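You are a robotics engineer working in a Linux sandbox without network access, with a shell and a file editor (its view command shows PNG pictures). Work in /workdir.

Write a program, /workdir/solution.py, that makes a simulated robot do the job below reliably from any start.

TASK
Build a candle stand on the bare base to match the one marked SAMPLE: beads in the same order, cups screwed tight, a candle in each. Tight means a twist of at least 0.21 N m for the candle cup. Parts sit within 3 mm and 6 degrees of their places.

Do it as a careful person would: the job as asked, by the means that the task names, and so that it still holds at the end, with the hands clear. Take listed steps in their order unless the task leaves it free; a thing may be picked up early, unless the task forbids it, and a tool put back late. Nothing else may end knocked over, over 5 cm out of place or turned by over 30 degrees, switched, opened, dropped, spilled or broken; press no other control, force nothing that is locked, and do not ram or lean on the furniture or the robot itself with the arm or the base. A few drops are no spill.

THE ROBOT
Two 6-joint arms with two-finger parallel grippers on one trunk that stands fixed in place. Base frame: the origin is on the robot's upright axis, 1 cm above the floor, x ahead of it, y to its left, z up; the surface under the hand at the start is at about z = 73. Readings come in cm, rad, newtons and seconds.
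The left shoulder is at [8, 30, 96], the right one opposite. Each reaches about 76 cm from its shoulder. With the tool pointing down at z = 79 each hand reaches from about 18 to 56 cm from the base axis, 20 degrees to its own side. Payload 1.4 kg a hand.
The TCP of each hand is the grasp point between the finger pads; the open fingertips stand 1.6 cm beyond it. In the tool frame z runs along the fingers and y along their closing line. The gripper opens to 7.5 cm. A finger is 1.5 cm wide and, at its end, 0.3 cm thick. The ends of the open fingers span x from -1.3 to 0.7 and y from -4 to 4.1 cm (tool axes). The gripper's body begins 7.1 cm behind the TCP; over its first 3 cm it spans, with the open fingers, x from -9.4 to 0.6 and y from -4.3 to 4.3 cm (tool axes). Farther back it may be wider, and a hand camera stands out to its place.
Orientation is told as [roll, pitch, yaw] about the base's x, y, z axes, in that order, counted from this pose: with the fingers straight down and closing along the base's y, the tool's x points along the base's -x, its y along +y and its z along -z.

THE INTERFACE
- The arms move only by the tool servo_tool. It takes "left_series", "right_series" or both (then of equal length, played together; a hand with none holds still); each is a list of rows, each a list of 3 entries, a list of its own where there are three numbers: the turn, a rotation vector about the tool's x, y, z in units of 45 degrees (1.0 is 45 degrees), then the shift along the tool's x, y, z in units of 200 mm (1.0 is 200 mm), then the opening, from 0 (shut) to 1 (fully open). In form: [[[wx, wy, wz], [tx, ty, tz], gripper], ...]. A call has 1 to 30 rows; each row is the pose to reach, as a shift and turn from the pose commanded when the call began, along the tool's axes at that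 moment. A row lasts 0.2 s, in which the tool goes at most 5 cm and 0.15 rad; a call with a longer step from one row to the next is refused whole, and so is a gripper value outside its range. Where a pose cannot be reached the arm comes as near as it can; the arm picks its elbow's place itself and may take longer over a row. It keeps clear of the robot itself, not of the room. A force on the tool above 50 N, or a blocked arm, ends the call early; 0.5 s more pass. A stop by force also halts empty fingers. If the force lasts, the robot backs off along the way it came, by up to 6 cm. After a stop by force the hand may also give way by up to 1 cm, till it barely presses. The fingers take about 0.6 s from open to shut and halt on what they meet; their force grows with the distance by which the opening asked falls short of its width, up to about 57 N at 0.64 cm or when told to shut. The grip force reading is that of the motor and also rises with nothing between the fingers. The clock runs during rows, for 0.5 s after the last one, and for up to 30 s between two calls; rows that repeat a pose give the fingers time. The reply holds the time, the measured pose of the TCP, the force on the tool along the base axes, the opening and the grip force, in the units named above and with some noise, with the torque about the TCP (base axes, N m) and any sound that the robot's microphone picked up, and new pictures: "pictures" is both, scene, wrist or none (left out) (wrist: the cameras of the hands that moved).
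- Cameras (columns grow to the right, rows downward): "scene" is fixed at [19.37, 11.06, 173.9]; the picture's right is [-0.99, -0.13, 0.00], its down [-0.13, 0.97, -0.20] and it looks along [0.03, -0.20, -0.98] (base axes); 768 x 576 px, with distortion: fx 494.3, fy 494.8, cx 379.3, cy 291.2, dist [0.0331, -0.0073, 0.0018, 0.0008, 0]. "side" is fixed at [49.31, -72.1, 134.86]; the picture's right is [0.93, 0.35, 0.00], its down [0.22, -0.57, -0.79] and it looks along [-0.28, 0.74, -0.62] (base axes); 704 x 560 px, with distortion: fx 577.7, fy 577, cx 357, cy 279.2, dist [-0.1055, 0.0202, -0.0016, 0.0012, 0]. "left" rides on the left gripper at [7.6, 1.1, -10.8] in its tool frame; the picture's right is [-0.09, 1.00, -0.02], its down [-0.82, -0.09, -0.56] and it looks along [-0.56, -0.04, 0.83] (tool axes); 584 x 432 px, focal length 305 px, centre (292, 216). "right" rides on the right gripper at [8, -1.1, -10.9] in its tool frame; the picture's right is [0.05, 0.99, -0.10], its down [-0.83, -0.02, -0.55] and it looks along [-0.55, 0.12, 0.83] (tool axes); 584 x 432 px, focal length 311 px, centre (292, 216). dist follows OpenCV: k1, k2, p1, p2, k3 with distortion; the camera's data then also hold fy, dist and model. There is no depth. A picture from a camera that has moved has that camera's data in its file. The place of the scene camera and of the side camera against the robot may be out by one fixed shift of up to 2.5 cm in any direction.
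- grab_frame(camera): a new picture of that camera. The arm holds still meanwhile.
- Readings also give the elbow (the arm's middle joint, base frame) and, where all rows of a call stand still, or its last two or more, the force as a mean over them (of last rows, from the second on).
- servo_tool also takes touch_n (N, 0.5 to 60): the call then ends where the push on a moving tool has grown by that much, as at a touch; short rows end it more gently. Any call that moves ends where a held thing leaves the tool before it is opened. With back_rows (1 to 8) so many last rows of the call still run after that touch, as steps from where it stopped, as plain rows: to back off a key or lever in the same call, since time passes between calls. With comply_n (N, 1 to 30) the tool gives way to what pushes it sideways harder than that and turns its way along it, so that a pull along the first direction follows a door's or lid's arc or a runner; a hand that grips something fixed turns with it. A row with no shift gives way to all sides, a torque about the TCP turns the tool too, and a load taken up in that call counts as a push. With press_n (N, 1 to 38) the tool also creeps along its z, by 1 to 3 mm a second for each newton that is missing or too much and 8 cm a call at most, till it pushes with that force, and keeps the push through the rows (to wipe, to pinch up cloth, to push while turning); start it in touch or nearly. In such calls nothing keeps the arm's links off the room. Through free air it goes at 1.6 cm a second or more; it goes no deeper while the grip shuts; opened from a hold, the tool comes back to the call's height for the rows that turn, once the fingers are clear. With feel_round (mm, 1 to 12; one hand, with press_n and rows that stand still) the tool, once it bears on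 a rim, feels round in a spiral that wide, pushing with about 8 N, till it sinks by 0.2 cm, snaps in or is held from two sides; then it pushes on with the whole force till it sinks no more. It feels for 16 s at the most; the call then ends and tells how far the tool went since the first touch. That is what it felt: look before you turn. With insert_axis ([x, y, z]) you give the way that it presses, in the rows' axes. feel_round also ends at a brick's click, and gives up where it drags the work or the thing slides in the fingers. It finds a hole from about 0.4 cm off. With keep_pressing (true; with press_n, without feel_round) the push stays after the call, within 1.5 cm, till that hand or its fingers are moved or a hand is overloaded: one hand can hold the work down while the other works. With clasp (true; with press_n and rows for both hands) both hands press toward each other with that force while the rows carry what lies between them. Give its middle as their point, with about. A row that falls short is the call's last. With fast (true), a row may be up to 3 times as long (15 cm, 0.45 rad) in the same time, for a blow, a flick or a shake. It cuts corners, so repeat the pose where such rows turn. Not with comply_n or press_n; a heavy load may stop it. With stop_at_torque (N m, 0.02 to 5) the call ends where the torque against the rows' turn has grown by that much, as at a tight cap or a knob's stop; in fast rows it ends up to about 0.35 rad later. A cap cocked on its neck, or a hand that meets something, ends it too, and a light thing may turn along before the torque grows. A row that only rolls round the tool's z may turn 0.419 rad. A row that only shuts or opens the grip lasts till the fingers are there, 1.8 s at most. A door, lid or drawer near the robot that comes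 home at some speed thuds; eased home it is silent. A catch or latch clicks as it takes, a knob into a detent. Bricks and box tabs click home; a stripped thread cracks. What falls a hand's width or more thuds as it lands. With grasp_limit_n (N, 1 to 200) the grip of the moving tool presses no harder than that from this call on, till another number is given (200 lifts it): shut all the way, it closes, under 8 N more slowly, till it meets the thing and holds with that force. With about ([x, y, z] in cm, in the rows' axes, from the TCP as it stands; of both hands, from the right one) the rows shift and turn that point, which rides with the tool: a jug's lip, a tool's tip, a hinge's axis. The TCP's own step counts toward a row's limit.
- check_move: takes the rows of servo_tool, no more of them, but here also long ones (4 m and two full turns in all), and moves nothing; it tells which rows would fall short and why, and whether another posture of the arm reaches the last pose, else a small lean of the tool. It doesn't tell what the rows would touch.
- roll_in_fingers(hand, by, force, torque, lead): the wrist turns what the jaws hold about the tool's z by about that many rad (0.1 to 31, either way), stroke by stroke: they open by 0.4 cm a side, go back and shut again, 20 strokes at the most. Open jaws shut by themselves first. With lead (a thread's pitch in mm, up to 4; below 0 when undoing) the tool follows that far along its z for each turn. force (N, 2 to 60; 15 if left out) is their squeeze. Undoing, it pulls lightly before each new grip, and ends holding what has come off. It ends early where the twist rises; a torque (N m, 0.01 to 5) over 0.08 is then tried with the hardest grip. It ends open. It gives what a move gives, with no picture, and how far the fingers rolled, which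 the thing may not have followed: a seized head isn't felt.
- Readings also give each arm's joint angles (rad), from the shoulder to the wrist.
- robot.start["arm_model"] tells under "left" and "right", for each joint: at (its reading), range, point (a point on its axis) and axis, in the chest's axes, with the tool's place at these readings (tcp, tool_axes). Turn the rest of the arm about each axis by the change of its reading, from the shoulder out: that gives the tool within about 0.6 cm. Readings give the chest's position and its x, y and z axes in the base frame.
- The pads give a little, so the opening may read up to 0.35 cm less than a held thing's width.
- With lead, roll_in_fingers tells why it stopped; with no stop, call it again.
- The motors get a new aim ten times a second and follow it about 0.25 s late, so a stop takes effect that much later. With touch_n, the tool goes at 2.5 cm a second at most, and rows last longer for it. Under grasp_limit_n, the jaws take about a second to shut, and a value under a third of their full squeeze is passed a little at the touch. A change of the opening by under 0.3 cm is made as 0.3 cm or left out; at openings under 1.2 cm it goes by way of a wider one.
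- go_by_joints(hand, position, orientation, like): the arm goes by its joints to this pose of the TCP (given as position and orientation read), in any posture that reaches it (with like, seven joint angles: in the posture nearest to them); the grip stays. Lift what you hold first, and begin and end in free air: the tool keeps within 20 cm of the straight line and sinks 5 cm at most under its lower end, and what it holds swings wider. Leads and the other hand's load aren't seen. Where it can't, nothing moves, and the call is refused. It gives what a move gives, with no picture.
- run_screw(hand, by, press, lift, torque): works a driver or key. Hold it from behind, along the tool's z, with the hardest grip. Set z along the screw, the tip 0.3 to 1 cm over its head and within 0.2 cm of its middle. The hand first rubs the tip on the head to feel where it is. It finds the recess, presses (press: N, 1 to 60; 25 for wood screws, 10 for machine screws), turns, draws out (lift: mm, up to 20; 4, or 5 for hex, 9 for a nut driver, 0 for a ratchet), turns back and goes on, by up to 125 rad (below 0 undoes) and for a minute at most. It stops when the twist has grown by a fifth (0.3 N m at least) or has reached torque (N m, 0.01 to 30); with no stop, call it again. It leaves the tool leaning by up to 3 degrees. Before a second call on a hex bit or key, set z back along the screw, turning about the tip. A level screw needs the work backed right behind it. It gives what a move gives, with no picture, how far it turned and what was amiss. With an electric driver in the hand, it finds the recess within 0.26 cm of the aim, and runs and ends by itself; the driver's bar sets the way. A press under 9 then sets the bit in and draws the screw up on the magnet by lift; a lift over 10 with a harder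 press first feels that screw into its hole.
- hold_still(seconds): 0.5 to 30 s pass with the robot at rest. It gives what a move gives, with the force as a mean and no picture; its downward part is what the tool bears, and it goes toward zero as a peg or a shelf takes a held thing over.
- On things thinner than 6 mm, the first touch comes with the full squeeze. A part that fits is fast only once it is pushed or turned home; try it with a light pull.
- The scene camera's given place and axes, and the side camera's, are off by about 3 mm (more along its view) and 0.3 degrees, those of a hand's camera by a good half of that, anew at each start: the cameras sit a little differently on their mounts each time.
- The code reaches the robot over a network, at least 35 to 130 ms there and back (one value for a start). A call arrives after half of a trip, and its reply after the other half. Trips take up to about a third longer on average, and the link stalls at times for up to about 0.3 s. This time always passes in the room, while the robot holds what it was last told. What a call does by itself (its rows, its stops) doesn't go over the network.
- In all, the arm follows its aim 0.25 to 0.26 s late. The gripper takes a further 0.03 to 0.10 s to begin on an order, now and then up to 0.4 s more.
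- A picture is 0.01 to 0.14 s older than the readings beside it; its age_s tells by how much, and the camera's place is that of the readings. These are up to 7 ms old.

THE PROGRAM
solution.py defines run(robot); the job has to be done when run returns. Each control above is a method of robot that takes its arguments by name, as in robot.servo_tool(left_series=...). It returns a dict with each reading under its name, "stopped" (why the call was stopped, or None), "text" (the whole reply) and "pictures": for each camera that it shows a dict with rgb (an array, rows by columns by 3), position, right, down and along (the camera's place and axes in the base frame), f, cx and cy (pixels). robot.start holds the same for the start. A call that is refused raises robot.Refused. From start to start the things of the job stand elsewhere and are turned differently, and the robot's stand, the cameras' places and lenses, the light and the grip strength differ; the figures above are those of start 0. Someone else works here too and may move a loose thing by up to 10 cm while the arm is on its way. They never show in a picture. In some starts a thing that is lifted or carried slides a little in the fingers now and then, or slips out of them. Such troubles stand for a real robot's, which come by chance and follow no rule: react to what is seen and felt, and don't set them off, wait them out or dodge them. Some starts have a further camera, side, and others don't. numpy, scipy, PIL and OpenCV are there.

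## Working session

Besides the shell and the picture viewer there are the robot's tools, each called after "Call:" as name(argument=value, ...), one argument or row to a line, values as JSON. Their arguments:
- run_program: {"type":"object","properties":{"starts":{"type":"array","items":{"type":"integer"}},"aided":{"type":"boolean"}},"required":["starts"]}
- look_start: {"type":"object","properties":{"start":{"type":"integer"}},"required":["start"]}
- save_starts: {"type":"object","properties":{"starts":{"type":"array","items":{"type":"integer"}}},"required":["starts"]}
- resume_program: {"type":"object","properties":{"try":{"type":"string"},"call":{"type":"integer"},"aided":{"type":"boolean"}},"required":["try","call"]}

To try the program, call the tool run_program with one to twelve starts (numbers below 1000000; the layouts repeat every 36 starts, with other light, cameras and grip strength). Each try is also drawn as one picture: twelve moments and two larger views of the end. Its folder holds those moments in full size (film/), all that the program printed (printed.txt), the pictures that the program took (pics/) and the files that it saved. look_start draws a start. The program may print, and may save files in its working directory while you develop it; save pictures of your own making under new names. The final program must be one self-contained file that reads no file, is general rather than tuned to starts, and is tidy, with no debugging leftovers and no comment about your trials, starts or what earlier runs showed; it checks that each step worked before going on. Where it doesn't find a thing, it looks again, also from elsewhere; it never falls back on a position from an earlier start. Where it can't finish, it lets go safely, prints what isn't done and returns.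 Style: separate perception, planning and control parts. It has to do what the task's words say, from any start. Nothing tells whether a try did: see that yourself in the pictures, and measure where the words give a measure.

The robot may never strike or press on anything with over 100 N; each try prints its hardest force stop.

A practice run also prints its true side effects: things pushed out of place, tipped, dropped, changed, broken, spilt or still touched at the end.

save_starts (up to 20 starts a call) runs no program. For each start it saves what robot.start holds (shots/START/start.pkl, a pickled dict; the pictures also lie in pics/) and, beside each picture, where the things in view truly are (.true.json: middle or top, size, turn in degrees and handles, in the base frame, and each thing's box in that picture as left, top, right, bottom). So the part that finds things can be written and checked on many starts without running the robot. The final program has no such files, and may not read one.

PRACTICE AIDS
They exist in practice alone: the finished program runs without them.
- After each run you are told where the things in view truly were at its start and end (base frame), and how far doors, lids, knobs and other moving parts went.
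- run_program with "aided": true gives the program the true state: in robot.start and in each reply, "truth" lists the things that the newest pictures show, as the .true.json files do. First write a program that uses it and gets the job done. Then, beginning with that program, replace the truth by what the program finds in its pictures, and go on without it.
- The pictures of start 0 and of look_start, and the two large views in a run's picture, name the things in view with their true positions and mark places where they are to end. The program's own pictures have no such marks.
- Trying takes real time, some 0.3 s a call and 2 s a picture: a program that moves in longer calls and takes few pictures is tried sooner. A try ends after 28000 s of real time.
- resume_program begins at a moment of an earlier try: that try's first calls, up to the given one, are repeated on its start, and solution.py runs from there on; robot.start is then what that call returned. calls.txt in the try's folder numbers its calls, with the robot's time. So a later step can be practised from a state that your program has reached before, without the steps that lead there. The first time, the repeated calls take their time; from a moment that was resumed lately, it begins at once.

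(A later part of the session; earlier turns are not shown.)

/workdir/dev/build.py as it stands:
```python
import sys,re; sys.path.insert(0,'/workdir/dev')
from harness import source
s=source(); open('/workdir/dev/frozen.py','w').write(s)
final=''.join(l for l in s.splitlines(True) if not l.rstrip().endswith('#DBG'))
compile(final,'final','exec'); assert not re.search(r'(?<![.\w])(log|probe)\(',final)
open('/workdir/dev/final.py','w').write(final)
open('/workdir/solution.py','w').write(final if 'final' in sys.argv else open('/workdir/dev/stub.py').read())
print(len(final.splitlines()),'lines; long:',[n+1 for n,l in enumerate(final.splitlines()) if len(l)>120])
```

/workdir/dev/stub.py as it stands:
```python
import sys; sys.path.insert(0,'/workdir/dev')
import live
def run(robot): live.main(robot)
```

Call:
run_program(
  starts=[216,217,218,219,221,222,223,224,225,226,227,228],
)

```text
start 216: the program ran to its end; ended at 1298 s after 757 calls; force stops 0; side effects: none; picture: runs/032_start216/film.png
truly, at the start (base frame, cm): bare stand base middle [33.8, -7.1, 78.6], turned -99.0 degrees; crystal bead middle [47.8, 12.1, 74.1], turned -46.0 degrees; pearl bead middle [23.2, 0.3, 74.1], turned -117.0 degrees; wax candle middle [18.6, -22.3, 76.4], turned -17.0 degrees; metal bead middle [35.8, 9.3, 74.1], turned 10.0 degrees; pearl bead middle [25.8, 12.9, 74.1], turned -120.0 degrees; crystal bead middle [22.9, -34.9, 74.1], turned -149.0 degrees; metal bead middle [53.8, -0.8, 74.1], turned 74.0 degrees; wax candle middle [24.7, -16.2, 76.4], turned -149.0 degrees; crystal bead middle [31.3, 11.8, 74.1], turned -114.0 degrees; pearl bead middle [35.1, 27.7, 74.1], turned -128.0 degrees; wax candle middle [48.6, -19.7, 76.4],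 turned -65.0 degrees; candle cup middle [37.0, -34.3, 74.4], turned 68.0 degrees; candle cup middle [56.3, 5.2, 74.4], turned 112.0 degrees; candle cup middle [39.5, 16.5, 74.4], turned -111.0 degrees
truly, at the end (base frame, cm): bare stand base middle [33.6, -7.4, 78.6], turned -98.0 degrees; crystal bead middle [33.5, -7.4, 80.2], turned -88.0 degrees; pearl bead middle [32.4, -15.9, 78.0], turned -163.0 degrees; wax candle middle [33.6, -7.3, 88.0], turned 20.0 degrees; metal bead middle [33.6, -7.4, 75.9], turned 44.0 degrees; pearl bead middle [34.7, 1.0, 78.0], turned -137.0 degrees; crystal bead middle [34.8, 1.0, 75.9], turned -162.0 degrees; metal bead middle [33.5, -7.4, 82.3], turned 82.0 degrees; wax candle middle [32.4, -15.9, 83.7], turned 143.0 degrees; crystal bead middle [32.4, -16.0, 75.9], turned -113.0 degrees; pearl bead middle [33.5, -7.5, 78.0], turned 116.0 degrees; wax candle middle [34.8, 1.2, 83.7], turned -31.0 degrees; candle cup middle [32.4, -15.9, 80.4], turned -145.0 degrees; candle cup middle [33.6, -7.4, 84.7], turned -172.0 degrees; candle cup middle [34.8, 1.1, 80.4], turned -22.0 degrees; earring box middle [45.7, 44.2, 73.9], turned -86.0 degrees
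truly, parts that move: pink mailer right inner wall turns from 90 (shut) to 0 (open) degrees: -0 at the start, -0 to -0 on the way, -0 at the end
Looking again: the pearl is not where it was.
Done: the stand matches the sample.

start 217: the program ran to its end; ended at 1306 s after 770 calls; force stops 0; side effects: none; picture: runs/032_start217/film.png
truly, at the start (base frame, cm): bare stand base middle [57.0, 13.7, 79.1], turned 110.0 degrees; crystal bead middle [40.1, 18.2, 74.9], turned -64.0 degrees; pearl bead middle [64.1, 18.3, 74.9], turned -168.0 degrees; wax candle middle [41.0, 1.3, 77.1], turned -136.0 degrees; metal bead middle [43.5, 32.7, 74.9], turned 10.0 degrees; pearl bead middle [30.5, 43.0, 74.9], turned -45.0 degrees; crystal bead middle [50.9, -11.7, 74.9], turned -1.0 degrees; metal bead middle [43.8, 41.6, 74.9], turned -94.0 degrees; wax candle middle [64.2, -8.0, 77.1], turned -15.0 degrees; crystal bead middle [48.2, 10.1, 74.9], turned 89.0 degrees; pearl bead middle [38.1, 28.9, 74.9], turned 60.0 degrees; wax candle middle [37.4, 5.6, 77.1], turned -87.0 degrees; candle cup middle [40.7, 48.7, 75.2], turned -70.0 degrees; candle cup middle [38.5, -18.0, 75.2], turned -70.0 degrees; candle cup middle [69.1, 10.5, 75.2], turned 163.0 degrees
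truly, at the end (base frame, cm): bare stand base middle [45.3, 21.7, 79.1], turned 40.0 degrees; crystal bead middle [39.1, 16.4, 76.6], turned -82.0 degrees; pearl bead middle [45.2, 21.7, 78.6], turned 175.0 degrees; wax candle middle [51.6, 27.0, 84.0], turned -99.0 degrees; metal bead middle [45.3, 21.8, 76.6], turned -22.0 degrees; pearl bead middle [39.1, 16.4, 78.6], turned -112.0 degrees; crystal bead middle [45.3, 21.7, 80.7], turned -7.0 degrees; metal bead middle [45.3, 21.7, 82.7], turned -123.0 degrees; wax candle middle [45.3, 21.7, 88.1], turned 30.0 degrees; crystal bead middle [51.5, 26.9, 76.6], turned 108.0 degrees; pearl bead middle [51.6, 27.0, 78.6], turned 41.0 degrees; wax candle middle [39.1, 16.4, 84.0], turned -71.0 degrees; candle cup middle [39.1, 16.4, 80.9], turned 26.0 degrees; candle cup middle [51.5, 27.0, 80.9], turned 147.0 degrees; candle cup middle [45.3, 21.7, 85.0], turned 30.0 degrees; earring box middle [37.5, 66.1, 74.8], turned -61.0 degrees
Looking again: the right arm stopped: it fell short.
Done: the stand matches the sample.

start 218: the program ran to its end; ended at 1232 s after 658 calls; force stops 0; side effects: none; picture: runs/032_start218/film.png
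truly, at the start (base frame, cm): bare stand base middle [43.9, 9.7, 79.8], turned -69.0 degrees; crystal bead middle [52.6, 17.7, 75.4], turned 123.0 degrees; pearl bead middle [29.1, 28.1, 75.4], turned 140.0 degrees; wax candle middle [48.4, -15.0, 77.7], turned -36.0 degrees; metal bead middle [31.2, 18.0, 75.4], turned -25.0 degrees; pearl bead middle [30.6, 4.6, 75.4], turned -128.0 degrees; crystal bead middle [59.5, 33.4, 75.4], turned 18.0 degrees; metal bead middle [33.9, 33.4, 75.4], turned -46.0 degrees; wax candle middle [31.8, -12.6, 77.7], turned 9.0 degrees; crystal bead middle [22.9, 44.0, 75.4], turned -135.0 degrees; pearl bead middle [50.7, -8.8, 75.4], turned 62.0 degrees; wax candle middle [60.8, -2.0, 77.7], turned -152.0 degrees; candle cup middle [36.2, 24.8, 75.7], turned 103.0 degrees; candle cup middle [31.2, -1.2, 75.7], turned -106.0 degrees; candle cup middle [36.1, 2.8, 75.7], turned 117.0 degrees; earring box middle [28.0, 63.6, 76.7], turned -85.0 degrees
truly, at the end (base frame, cm): bare stand base middle [43.4, 18.3, 79.8], turned -110.0 degrees; crystal bead middle [46.3, 26.2, 77.2], turned 131.0 degrees; pearl bead middle [40.4, 10.3, 79.3], turned 112.0 degrees; wax candle middle [46.3, 26.2, 84.9], turned 27.0 degrees; metal bead middle [43.4, 18.3, 77.2], turned -3.0 degrees; pearl bead middle [46.2, 26.2, 79.3], turned -87.0 degrees; crystal bead middle [43.5, 18.2, 81.4], turned 100.0 degrees; metal bead middle [43.5, 18.2, 83.5], turned -69.0 degrees; wax candle middle [40.5, 10.3, 84.9], turned 98.0 degrees; crystal bead middle [40.5, 10.3, 77.2], turned -104.0 degrees; pearl bead middle [43.4, 18.3, 79.3], turned -30.0 degrees; wax candle middle [43.4, 18.3, 89.1], turned -140.0 degrees; candle cup middle [40.5, 10.3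, 81.7], turned -176.0 degrees; candle cup middle [46.2, 26.2, 81.7], turned -158.0 degrees; candle cup middle [43.4, 18.3, 85.9], turned 20.0 degrees; earring box middle [28.0, 63.6, 76.7], turned -85.0 degrees
Done: the stand matches the sample.

start 219: the program ran to its end; ended at 1220 s after 706 calls; force stops 0; side effects: none; picture: runs/032_start219/film.png
truly, at the start (base frame, cm): bare stand base middle [58.5, 5.1, 80.1], turned 88.0 degrees; crystal bead middle [31.1, 9.5, 75.8], turned -134.0 degrees; pearl bead middle [33.2, 27.4, 75.8], turned -111.0 degrees; wax candle middle [37.9, -2.3, 78.0], turned 17.0 degrees; metal bead middle [45.0, 19.7, 75.8], turned -150.0 degrees; pearl bead middle [58.4, -14.3, 75.8], turned -3.0 degrees; crystal bead middle [46.3, 29.8, 75.8], turned 70.0 degrees; metal bead middle [42.3, 0.8, 75.8], turned -1.0 degrees; wax candle middle [64.0, -20.4, 78.0], turned 9.0 degrees; crystal bead middle [47.8, 13.1, 75.8], turned -15.0 degrees; pearl bead middle [43.9, -10.6, 75.8], turned -138.0 degrees; wax candle middle [58.9, -18.6, 78.0], turned 93.0 degrees; candle cup middle [55.6, 37.5, 76.1], turned 168.0 degrees; candle cup middle [54.0, 30.2, 76.1], turned 121.0 degrees; candle cup middle [42.6, 12.0, 76.1], turned -179.0 degrees; earring box middle [40.6, 55.3, 75.6], turned -46.0 degrees
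truly, at the end (base frame, cm): bare stand base middle [38.9, 39.3, 80.1], turned 18.0 degrees; crystal bead middle [31.1, 36.6, 77.5], turned -155.0 degrees; pearl bead middle [31.1, 36.7, 79.5], turned -166.0 degrees; wax candle middle [31.1, 36.7, 84.9], turned 78.0 degrees; metal bead middle [38.9, 39.3, 77.5], turned -120.0 degrees; pearl bead middle [38.9, 39.3, 79.5], turned -66.0 degrees; crystal bead middle [46.6, 41.9, 77.5], turned 87.0 degrees; metal bead middle [38.9, 39.3, 83.6], turned 24.0 degrees; wax candle middle [38.9, 39.3, 89.0], turned 99.0 degrees; crystal bead middle [38.9, 39.3, 81.6], turned 23.0 degrees; pearl bead middle [46.6, 41.9, 79.5], turned -106.0 degrees; wax candle middle [46.7, 41.9, 84.9], turned 74.0 degrees; candle cup middle [38.9, 39.3, 85.9], turned -161.0 degrees; candle cup middle [46.7, 41.9, 81.8], turned -138.0 degrees; candle cup middle [31.1, 36.7, 81.8], turned -112.0 degrees; earring box middle [40.6, 55.3, 75.6], turned -46.0 degrees
Done: the stand matches the sample.

start 221: the program ran to its end; ended at 1306 s after 754 calls; force stops 0; side effects: none; picture: runs/032_start221/film.png
truly, at the start (base frame, cm): bare stand base middle [61.9, 1.3, 78.6], turned -75.0 degrees; crystal bead middle [59.6, 20.6, 74.4], turned -150.0 degrees; pearl bead middle [35.0, -8.3, 74.4], turned -19.0 degrees; wax candle middle [39.9, -14.5, 76.5], turned 5.0 degrees; metal bead middle [35.2, 25.2, 74.4], turned 180.0 degrees; pearl bead middle [55.9, 36.8, 74.4], turned -34.0 degrees; crystal bead middle [50.1, -19.2, 74.4], turned 153.0 degrees; metal bead middle [39.6, -29.8, 74.4], turned -78.0 degrees; wax candle middle [67.7, -12.2, 76.5], turned -97.0 degrees; crystal bead middle [47.5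, -13.7, 74.4], turned -11.0 degrees; pearl bead middle [33.0, 18.8, 74.4], turned 152.0 degrees; wax candle middle [42.9, -0.3, 76.5], turned 33.0 degrees; candle cup middle [34.1, 6.6, 74.6], turned -102.0 degrees; candle cup middle [47.1, 20.4, 74.6], turned -102.0 degrees; candle cup middle [43.9, 14.7, 74.6], turned -1.0 degrees; earring box middle [43.3, 50.4, 74.2], turned -46.0 degrees
truly, at the end (base frame, cm): bare stand base middle [41.9, 31.3, 78.6], turned -24.0 degrees; crystal bead middle [49.4, 28.0, 76.0], turned 7.0 degrees; pearl bead middle [34.5, 34.6, 78.1], turned 88.0 degrees; wax candle middle [34.5, 34.6, 83.4], turned 79.0 degrees; metal bead middle [41.9, 31.3, 76.0], turned -148.0 degrees; pearl bead middle [41.9, 31.2, 78.1], turned 36.0 degrees; crystal bead middle [41.9, 31.3, 80.1], turned 49.0 degrees; metal bead middle [41.9, 31.3, 82.1], turned -166.0 degrees; wax candle middle [41.9, 31.3, 87.5], turned -33.0 degrees; crystal bead middle [34.5, 34.6, 76.0], turned -156.0 degrees; pearl bead middle [49.4, 28.0, 78.1], turned 171.0 degrees; wax candle middle [49.4, 28.0, 83.4], turned 70.0 degrees; candle cup middle [49.4, 28.0, 80.3], turned -95.0 degrees; candle cup middle [34.5, 34.6, 80.3], turned -173.0 degrees; candle cup middle [41.9, 31.3, 84.4], turned -76.0 degrees; earring box middle [43.3, 50.4, 74.2], turned -46.0 degrees
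Looking again: a cup is not where it was.
Done: the stand matches the sample.

start 222: the program ran to its end; ended at 1204 s after 656 calls; force stops 0; side effects: none; picture: runs/032_start222/film.png
truly, at the start (base frame, cm): bare stand base middle [52.8, 47.7, 79.3], turned -82.0 degrees; crystal bead middle [32.9, 37.1, 74.7], turned -98.0 degrees; pearl bead middle [48.4, 22.6, 74.7], turned -165.0 degrees; wax candle middle [29.4, 15.0, 77.0], turned -142.0 degrees; metal bead middle [53.1, 14.3, 74.7], turned -8.0 degrees; pearl bead middle [30.5, 50.2, 74.7], turned 19.0 degrees; crystal bead middle [55.0, 3.3, 74.7], turned -35.0 degrees; metal bead middle [65.4, 6.9, 74.7], turned 1.0 degrees; wax candle middle [37.0, 1.3, 77.0], turned -42.0 degrees; crystal bead middle [49.0, 11.5, 74.7], turned -17.0 degrees; pearl bead middle [67.8, -1.9, 74.7], turned 93.0 degrees; wax candle middle [53.2, 31.2, 77.0], turned 172.0 degrees; candle cup middle [29.7, 21.1, 75.0], turned -141.0 degrees; candle cup middle [38.1, 14.4, 75.0], turned 107.0 degrees; candle cup middle [39.2, 20.7, 75.0], turned -86.0 degrees; earring box middle [30.3, 66.4, 74.5], turned -21.0 degrees
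truly, at the end (base frame, cm): bare stand base middle [42.3, 41.1, 79.3], turned -82.0 degrees; crystal bead middle [43.5, 32.4, 76.5], turned -65.0 degrees; pearl bead middle [41.1, 49.8, 78.7], turned -126.0 degrees; wax candle middle [43.6, 32.4, 84.5], turned -105.0 degrees; metal bead middle [42.2, 41.1, 76.5], turned 73.0 degrees; pearl bead middle [43.6, 32.4, 78.7], turned -18.0 degrees; crystal bead middle [42.3, 41.1, 80.9], turned 15.0 degrees; metal bead middle [42.2, 41.2, 83.1], turned 38.0 degrees; wax candle middle [41.0, 49.8, 84.5], turned 32.0 degrees; crystal bead middle [41.0, 49.8, 76.5], turned -9.0 degrees; pearl bead middle [42.4, 41.1, 78.7], turned 148.0 degrees; wax candle middle [42.3, 41.1, 88.9], turned -142.0 degrees; candle cup middle [43.6, 32.4, 81.2], turned 127.0 degrees; candle cup middle [42.3, 41.1, 85.6], turned 100.0 degrees; candle cup middle [41.0, 49.8, 81.2], turned -40.0 degrees; earring box middle [30.3, 66.4, 74.5], turned -21.0 degrees
Done: the stand matches the sample.

start 223: the program ran to its end; ended at 1353 s after 775 calls; force stops 0; side effects: none; picture: runs/032_start223/film.png
truly, at the start (base frame, cm): bare stand base middle [32.4, 4.5, 80.2], turned -27.0 degrees; crystal bead middle [22.6, -25.1, 75.9], turned -69.0 degrees; pearl bead middle [31.4, 17.9, 75.9], turned -25.0 degrees; wax candle middle [35.7, -8.3, 78.1], turned -111.0 degrees; metal bead middle [33.0, -19.9, 75.9], turned 148.0 degrees; pearl bead middle [22.0, -8.5, 75.9], turned 177.0 degrees; crystal bead middle [29.3, 41.9, 75.9], turned 116.0 degrees; metal bead middle [49.2, 4.7, 75.9], turned -165.0 degrees; wax candle middle [47.4, -3.1, 78.1], turned 134.0 degrees; crystal bead middle [35.3,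 24.7, 75.9], turned 58.0 degrees; pearl bead middle [44.2, 22.7, 75.9], turned 175.0 degrees; wax candle middle [41.0, -16.2, 78.1], turned -24.0 degrees; candle cup middle [45.4, 30.2, 76.2], turned -56.0 degrees; candle cup middle [34.4, 33.6, 76.2], turned -17.0 degrees; candle cup middle [54.1, 10.4, 76.2], turned 89.0 degrees; sample candle stand middle [59.6, -13.6, 83.7], turned -78.0 degrees
truly, at the end (base frame, cm): bare stand base middle [32.5, 4.6, 80.2], turned -28.0 degrees; crystal bead middle [32.5, 4.6, 81.8], turned -18.0 degrees; pearl bead middle [39.8, 0.7, 79.7], turned -41.0 degrees; wax candle middle [39.8, 0.8, 85.2], turned -54.0 degrees; metal bead middle [32.4, 4.7, 83.8], turned -62.0 degrees; pearl bead middle [32.5, 4.6, 79.7], turned -151.0 degrees; crystal bead middle [39.8, 0.8, 77.6], turned 61.0 degrees; metal bead middle [32.4, 4.7, 77.6], turned 135.0 degrees; wax candle middle [25.1, 8.5, 85.2], turned 19.0 degrees; crystal bead middle [25.1, 8.4, 77.6], turned 112.0 degrees; pearl bead middle [25.1, 8.4, 79.7], turned 79.0 degrees; wax candle middle [32.4, 4.6, 89.3], turned -54.0 degrees; candle cup middle [25.1, 8.5, 82.0], turned 105.0 degrees; candle cup middle [39.8, 0.8, 82.0], turned -176.0 degrees; candle cup middle [32.5, 4.6, 86.2], turned 27.0 degrees; earring box middle [45.7, 53.6, 75.8], turned -50.0 degrees
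truly, parts that move: pink mailer right inner wall turns from 90 (shut) to 0 (open) degrees: 0 at the start, 0 to 0 on the way, 0 at the end
Looking again: a pearl is not where it was.
Done: the stand matches the sample.

start 224: the program ran to its end; ended at 1324 s after 759 calls; force stops 0; side effects: none; picture: runs/032_start224/film.png
truly, at the start (base frame, cm): bare stand base middle [46.8, 3.4, 78.3], turned 86.0 degrees; crystal bead middle [63.1, 33.6, 74.0], turned 157.0 degrees; pearl bead middle [29.4, -3.3, 74.0], turned -88.0 degrees; wax candle middle [40.2, -25.3, 76.2], turned 107.0 degrees; metal bead middle [30.9, 38.7, 74.0], turned 22.0 degrees; pearl bead middle [37.2, -4.3, 74.0], turned 14.0 degrees; crystal bead middle [57.1, -2.5, 74.0], turned 53.0 degrees; metal bead middle [56.3, 22.0, 74.0], turned -152.0 degrees; wax candle middle [56.0, 3.4, 76.2], turned 135.0 degrees; crystal bead middle [31.6, 28.1, 74.0], turned -102.0 degrees; pearl bead middle [32.0, 16.2, 74.0], turned -96.0 degrees; wax candle middle [52.7, -26.4, 76.2], turned -166.0 degrees; candle cup middle [60.5, -11.0, 74.3], turned 16.0 degrees; candle cup middle [34.7, 4.5, 74.3], turned 109.0 degrees; candle cup middle [52.9, 28.5, 74.3], turned -101.0 degrees
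truly, at the end (base frame, cm): bare stand base middle [43.4, 15.1, 78.3], turned 95.0 degrees; crystal bead middle [42.8, 23.2, 75.7], turned 157.0 degrees; pearl bead middle [42.7, 23.3, 77.7], turned -45.0 degrees; wax candle middle [42.7, 23.3, 83.1], turned -168.0 degrees; metal bead middle [43.5, 15.1, 75.7], turned -21.0 degrees; pearl bead middle [43.5, 15.1, 77.7], turned 39.0 degrees; crystal bead middle [43.5, 15.1, 79.8], turned 82.0 degrees; metal bead middle [43.5, 15.1, 81.8], turned -107.0 degrees; wax candle middle [44.2, 6.9, 83.1], turned 132.0 degrees; crystal bead middle [44.1, 7.0, 75.7], turned -131.0 degrees; pearl bead middle [44.2, 7.0, 77.7], turned -76.0 degrees; wax candle middle [43.4, 15.1, 87.2], turned -134.0 degrees; candle cup middle [43.4, 15.1, 84.1], turned 177.0 degrees; candle cup middle [44.2, 6.9, 80.0], turned -150.0 degrees; candle cup middle [42.7, 23.3, 80.0], turned 12.0 degrees; earring box middle [43.8, 49.6, 73.8], turned -44.0 degrees
Done: the stand matches the sample.

start 225: the program ran to its end; ended at 1475 s after 856 calls; force stops 0; side effects: none; picture: runs/032_start225/film.png
truly, at the start (base frame, cm): bare stand base middle [47.7, 13.0, 79.4], turned 4.0 degrees; crystal bead middle [29.7, 30.9, 75.2], turned -32.0 degrees; pearl bead middle [30.5, 22.8, 75.2], turned 19.0 degrees; wax candle middle [46.2, -4.9, 77.3], turned -79.0 degrees; metal bead middle [43.7, 41.4, 75.2], turned -140.0 degrees; pearl bead middle [40.2, 29.8, 75.2], turned -176.0 degrees; crystal bead middle [35.9, 29.1, 75.2], turned -54.0 degrees; metal bead middle [59.8, 21.3, 75.2], turned 70.0 degrees; wax candle middle [51.2, -9.8, 77.3], turned -25.0 degrees; crystal bead middle [62.7, -5.0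, 75.2], turned 111.0 degrees; pearl bead middle [38.7, 36.3, 75.2], turned -98.0 degrees; wax candle middle [63.3, -17.2, 77.3], turned -70.0 degrees; candle cup middle [32.2, -9.7, 75.4], turned -38.0 degrees; candle cup middle [42.3, -17.0, 75.4], turned 120.0 degrees; candle cup middle [56.1, 41.4, 75.4], turned -72.0 degrees
truly, at the end (base frame, cm): bare stand base middle [41.5, 14.7, 79.4], turned 14.0 degrees; crystal bead middle [33.7, 12.8, 76.9], turned -98.0 degrees; pearl bead middle [33.7, 12.8, 78.9], turned -28.0 degrees; wax candle middle [33.6, 12.7, 84.2], turned -45.0 degrees; metal bead middle [41.6, 14.7, 76.9], turned 178.0 degrees; pearl bead middle [41.6, 14.7, 78.9], turned 159.0 degrees; crystal bead middle [49.4, 16.6, 76.9], turned -70.0 degrees; metal bead middle [41.5, 14.7, 82.9], turned 24.0 degrees; wax candle middle [49.5, 16.6, 84.2], turned 19.0 degrees; crystal bead middle [41.5, 14.7, 80.9], turned 105.0 degrees; pearl bead middle [49.4, 16.6, 78.9], turned -128.0 degrees; wax candle middle [41.5, 14.7, 88.3], turned -21.0 degrees; candle cup middle [33.6, 12.8, 81.1], turned -60.0 degrees; candle cup middle [41.5, 14.7, 85.2], turned 122.0 degrees; candle cup middle [49.4, 16.6, 81.1], turned -64.0 degrees; earring box middle [39.1, 64.9, 75.1], turned -58.0 degrees
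Done: the stand matches the sample.

start 226: the program ran to its end; ended at 1236 s after 722 calls; force stops 0; side effects: none; picture: runs/032_start226/film.png
truly, at the start (base frame, cm): bare stand base middle [37.5, -16.3, 79.2], turned -173.0 degrees; crystal bead middle [40.4, 11.7, 74.7], turned -154.0 degrees; pearl bead middle [50.6, -30.9, 74.7], turned 65.0 degrees; wax candle middle [60.6, -32.4, 77.0], turned -43.0 degrees; metal bead middle [48.8, -1.7, 74.7], turned -96.0 degrees; pearl bead middle [48.8, 15.8, 74.7], turned -163.0 degrees; crystal bead middle [40.5, 29.9, 74.7], turned 62.0 degrees; metal bead middle [34.9, 24.0, 74.7], turned -145.0 degrees; wax candle middle [56.9, -21.6, 77.0], turned -54.0 degrees; crystal bead middle [31.6, 10.8, 74.7], turned 97.0 degrees; pearl bead middle [25.8, 21.4, 74.7], turned -154.0 degrees; wax candle middle [32.2, -23.8, 77.0], turned 150.0 degrees; candle cup middle [40.4, 3.3, 75.0], turned -123.0 degrees; candle cup middle [61.7, -12.4, 75.0], turned -180.0 degrees; candle cup middle [41.0, -2.1, 75.0], turned -61.0 degrees
truly, at the end (base frame, cm): bare stand base middle [37.6, -16.6, 79.2], turned -172.0 degrees; crystal bead middle [46.0, -15.5, 76.5], turned 160.0 degrees; pearl bead middle [29.1, -17.7, 78.6], turned -159.0 degrees; wax candle middle [37.6, -16.6, 88.6], turned -16.0 degrees; metal bead middle [37.5, -16.5, 76.5], turned -29.0 degrees; pearl bead middle [37.5, -16.6, 78.6], turned 144.0 degrees; crystal bead middle [37.6, -16.6, 80.8], turned -15.0 degrees; metal bead middle [37.6, -16.6, 82.9], turned 150.0 degrees; wax candle middle [46.1, -15.4, 84.3], turned 47.0 degrees; crystal bead middle [29.1, -17.7, 76.5], turned 129.0 degrees; pearl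 bead middle [46.1, -15.5, 78.6], turned 176.0 degrees; wax candle middle [29.0, -17.7, 84.3], turned -166.0 degrees; candle cup middle [46.1, -15.4, 81.0], turned 47.0 degrees; candle cup middle [37.6, -16.6, 85.3], turned -10.0 degrees; candle cup middle [29.0, -17.7, 81.0], turned 45.0 degrees; earring box middle [40.7, 41.7, 74.5], turned -146.0 degrees
Done: the stand matches the sample.

start 227: the program ran to its end; ended at 1178 s after 697 calls; force stops 0; side effects: none; picture: runs/032_start227/film.png
truly, at the start (base frame, cm): bare stand base middle [52.9, -7.1, 79.7], turned -175.0 degrees; crystal bead middle [48.9, 7.7, 75.3], turned -119.0 degrees; pearl bead middle [44.7, -0.3, 75.3], turned 177.0 degrees; wax candle middle [39.2, -17.4, 77.5], turned 167.0 degrees; metal bead middle [53.0, -16.5, 75.3], turned 175.0 degrees; pearl bead middle [54.9, 16.5, 75.3], turned 104.0 degrees; crystal bead middle [42.8, 24.7, 75.3], turned 93.0 degrees; metal bead middle [54.8, -21.9, 75.3], turned -47.0 degrees; wax candle middle [43.9, -17.1, 77.5], turned -85.0 degrees; crystal bead middle [61.6, 8.1, 75.3], turned 105.0 degrees; pearl bead middle [37.3, 7.4, 75.3], turned 160.0 degrees; wax candle middle [39.4, -23.4, 77.5], turned 86.0 degrees; candle cup middle [36.7, -0.1, 75.5], turned -49.0 degrees; candle cup middle [34.5, 25.5, 75.5], turned -30.0 degrees; candle cup middle [43.0, 7.7, 75.5], turned 62.0 degrees; earring box middle [43.2, 51.7, 77.2], turned 122.0 degrees
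truly, at the end (base frame, cm): bare stand base middle [41.6, 20.0, 79.7], turned -156.0 degrees; crystal bead middle [49.4, 23.6, 77.1], turned -100.0 degrees; pearl bead middle [49.5, 23.6, 79.2], turned -110.0 degrees; wax candle middle [33.7, 16.6, 84.9], turned -130.0 degrees; metal bead middle [41.6, 20.1, 77.1], turned -168.0 degrees; pearl bead middle [41.7, 20.1, 79.2], turned 178.0 degrees; crystal bead middle [33.7, 16.6, 77.1], turned 0.0 degrees; metal bead middle [41.6, 20.1, 83.5], turned 5.0 degrees; wax candle middle [49.4, 23.5, 84.9], turned -24.0 degrees; crystal bead middle [41.5, 20.1, 81.4], turned 138.0 degrees; pearl bead middle [33.8, 16.5, 79.2], turned 109.0 degrees; wax candle middle [41.6, 20.0, 89.2], turned 153.0 degrees; candle cup middle [49.5, 23.5, 81.6], turned -112.0 degrees; candle cup middle [33.7, 16.5, 81.6], turned 129.0 degrees; candle cup middle [41.6, 20.0, 85.9], turned -8.0 degrees; earring box middle [43.2, 51.7, 77.2], turned 122.0 degrees
Done: the stand matches the sample.

start 228: the program ran to its end; ended at 1466 s after 840 calls; force stops 0; side effects: none; picture: runs/032_start228/film.png
truly, at the start (base frame, cm): bare stand base middle [60.9, 4.2, 79.1], turned -28.0 degrees; crystal bead middle [66.6, -10.3, 74.7], turned -38.0 degrees; pearl bead middle [47.0, -17.5, 74.7], turned 92.0 degrees; wax candle middle [42.6, -16.3, 76.9], turned -91.0 degrees; metal bead middle [33.9, 6.5, 74.7], turned -118.0 degrees; pearl bead middle [44.4, 18.8, 74.7], turned 144.0 degrees; crystal bead middle [65.9, 23.3, 74.7], turned 111.0 degrees; metal bead middle [53.6, 41.8, 74.7], turned -73.0 degrees; wax candle middle [42.5, 1.7, 76.9], turned 177.0 degrees; crystal bead middle [34.8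, -5.6, 74.7], turned -140.0 degrees; pearl bead middle [57.2, 22.2, 74.7], turned -20.0 degrees; wax candle middle [66.0, -17.7, 76.9], turned -74.0 degrees; candle cup middle [43.3, 11.6, 74.9], turned -134.0 degrees; candle cup middle [41.4, -10.0, 74.9], turned 28.0 degrees; candle cup middle [40.4, -26.0, 74.9], turned -166.0 degrees
truly, at the end (base frame, cm): bare stand base middle [47.8, 34.2, 79.1], turned -68.0 degrees; crystal bead middle [47.9, 34.2, 80.6], turned 97.0 degrees; pearl bead middle [47.8, 34.2, 78.5], turned 116.0 degrees; wax candle middle [44.7, 42.0, 84.1], turned 3.0 degrees; metal bead middle [47.8, 34.2, 76.4], turned -26.0 degrees; pearl bead middle [51.0, 26.4, 78.5], turned 156.0 degrees; crystal bead middle [44.7, 42.1, 76.4], turned -175.0 degrees; metal bead middle [47.9, 34.2, 82.8], turned -50.0 degrees; wax candle middle [51.0, 26.4, 84.1], turned -149.0 degrees; crystal bead middle [50.9, 26.4, 76.4], turned -88.0 degrees; pearl bead middle [44.7, 42.0, 78.5], turned 96.0 degrees; wax candle middle [47.8, 34.2, 88.3], turned 3.0 degrees; candle cup middle [50.9, 26.3, 80.9], turned 71.0 degrees; candle cup middle [44.7, 42.0, 80.9], turned -11.0 degrees; candle cup middle [47.8, 34.2, 85.1], turned 134.0 degrees; earring box middle [54.6, 52.7, 74.4], turned -96.0 degrees
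Looking again: a candle is not where it was.
Done: the stand matches the sample.
```

View /workdir/runs/032_start219/film.png

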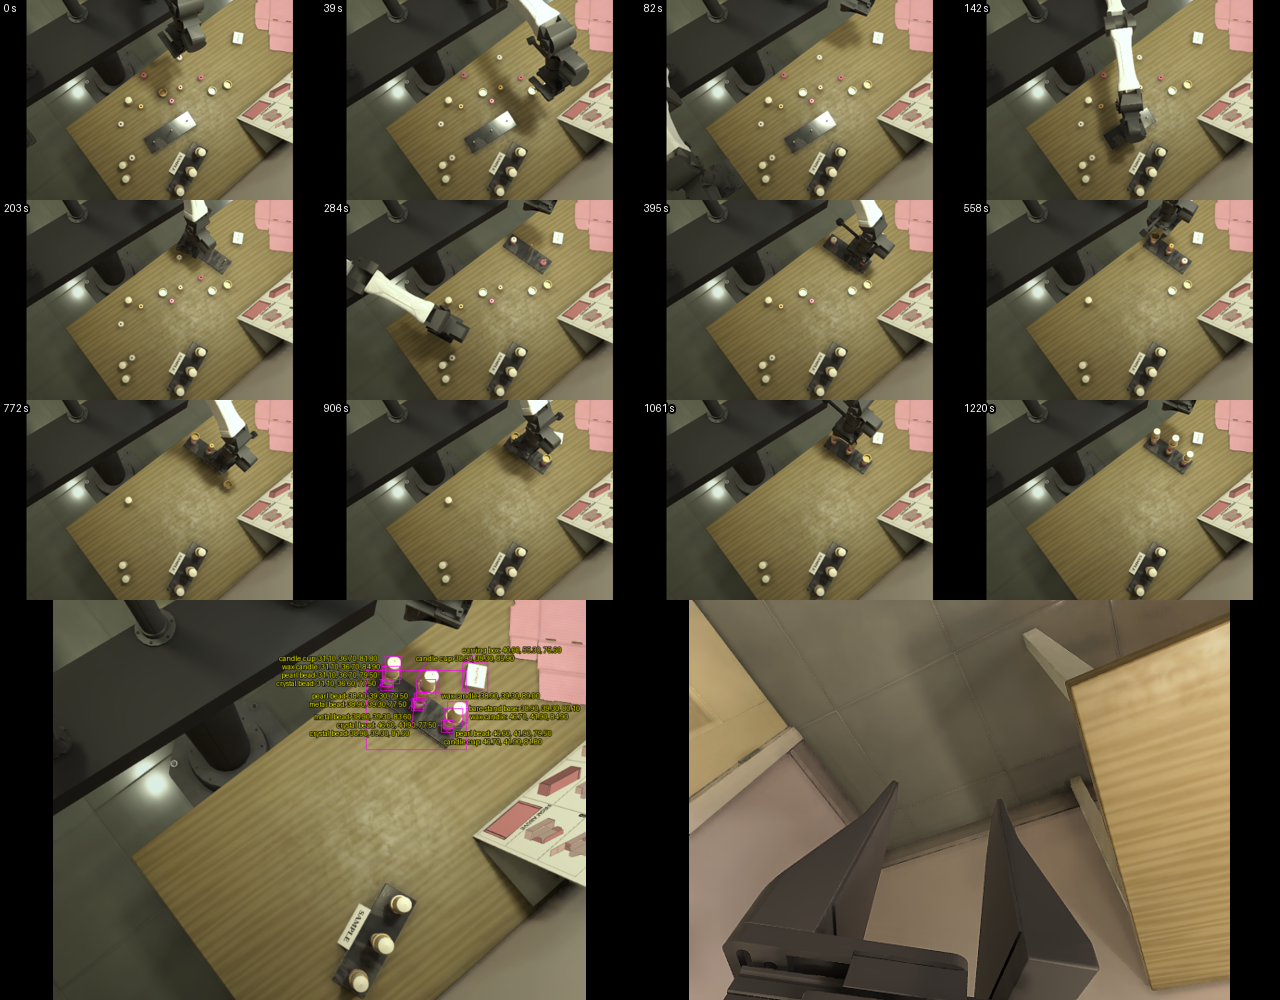

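```bash
cd /workdir && ls runs/032_start219 runs/032_start219/film; for r in runs/026* runs/028* runs/029* runs/030*; do echo -n "${r#runs/} "; grep "^  twist" $r/out.txt | awk '{printf "%s/%s ", $2,$4}'; echo; done
```

```text
runs/032_start219:
calls.txt
film
film.png
pics
printed.txt
solution.py

runs/032_start219/film:
00_0s.png
01_39s.png
02_82s.png
03_142s.png
04_203s.png
05_284s.png
06_395s.png
07_558s.png
08_772s.png
09_906s.png
10_1061s.png
11_1220s.png
026_start15 0.37/0.09 0.42/0.08 0.39/0.07 
026_start16 0.37/0.09 0.38/0.09 0.37/0.09 
026_start18 0.36/0.04 0.39/0.04 0.42/0.04 
026_start19 0.31/0.10 0.24/0.10 0.29/0.10 0.31/0.10 
026_start20 0.30/0.09 0.35/0.10 0.34/0.09 
026_start22 0.40/0.07 0.38/0.06 0.43/0.04 
026_start23 
026_start24 0.37/0.05 0.17/0.06 0.51/0.06 0.34/0.06 
026_start25 0.40/0.09 0.41/0.08 0.37/0.09 
026_start26 0.36/0.08 0.40/0.08 0.35/0.08 
026_start27 0.40/0.07 0.36/0.07 0.39/0.07 
026_start28 0.35/0.08 0.38/0.09 0.39/0.10 
028_start23 0.23/0.10 0.43/0.10 0.27/0.14 0.39/0.13 
028_start30 0.35/0.10 0.42/0.10 0.35/0.12 
028_start31 0.27/0.09 0.27/0.09 
028_start32 0.35/0.10 0.30/0.09 0.34/0.10 
028_start33 0.36/0.09 0.36/0.09 0.35/0.09 
028_start34 0.41/0.08 0.36/0.11 0.33/0.09 
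028_start35 0.36/0.09 0.38/0.08 0.39/0.07 
028_start4 0.46/0.07 0.38/0.07 0.38/0.08 
029_start31 0.38/0.09 
030_start66 0.39/0.11 0.34/0.10 0.35/0.10 
030_start68 0.40/0.10 0.35/0.10 0.40/0.10 
030_start69 0.35/0.09 0.37/0.10 0.30/0.10 
030_start70 0.41/0.12 
```

```bash
cd /workdir && python3 dev/build.py
```

```text
2366 lines; long: []
```

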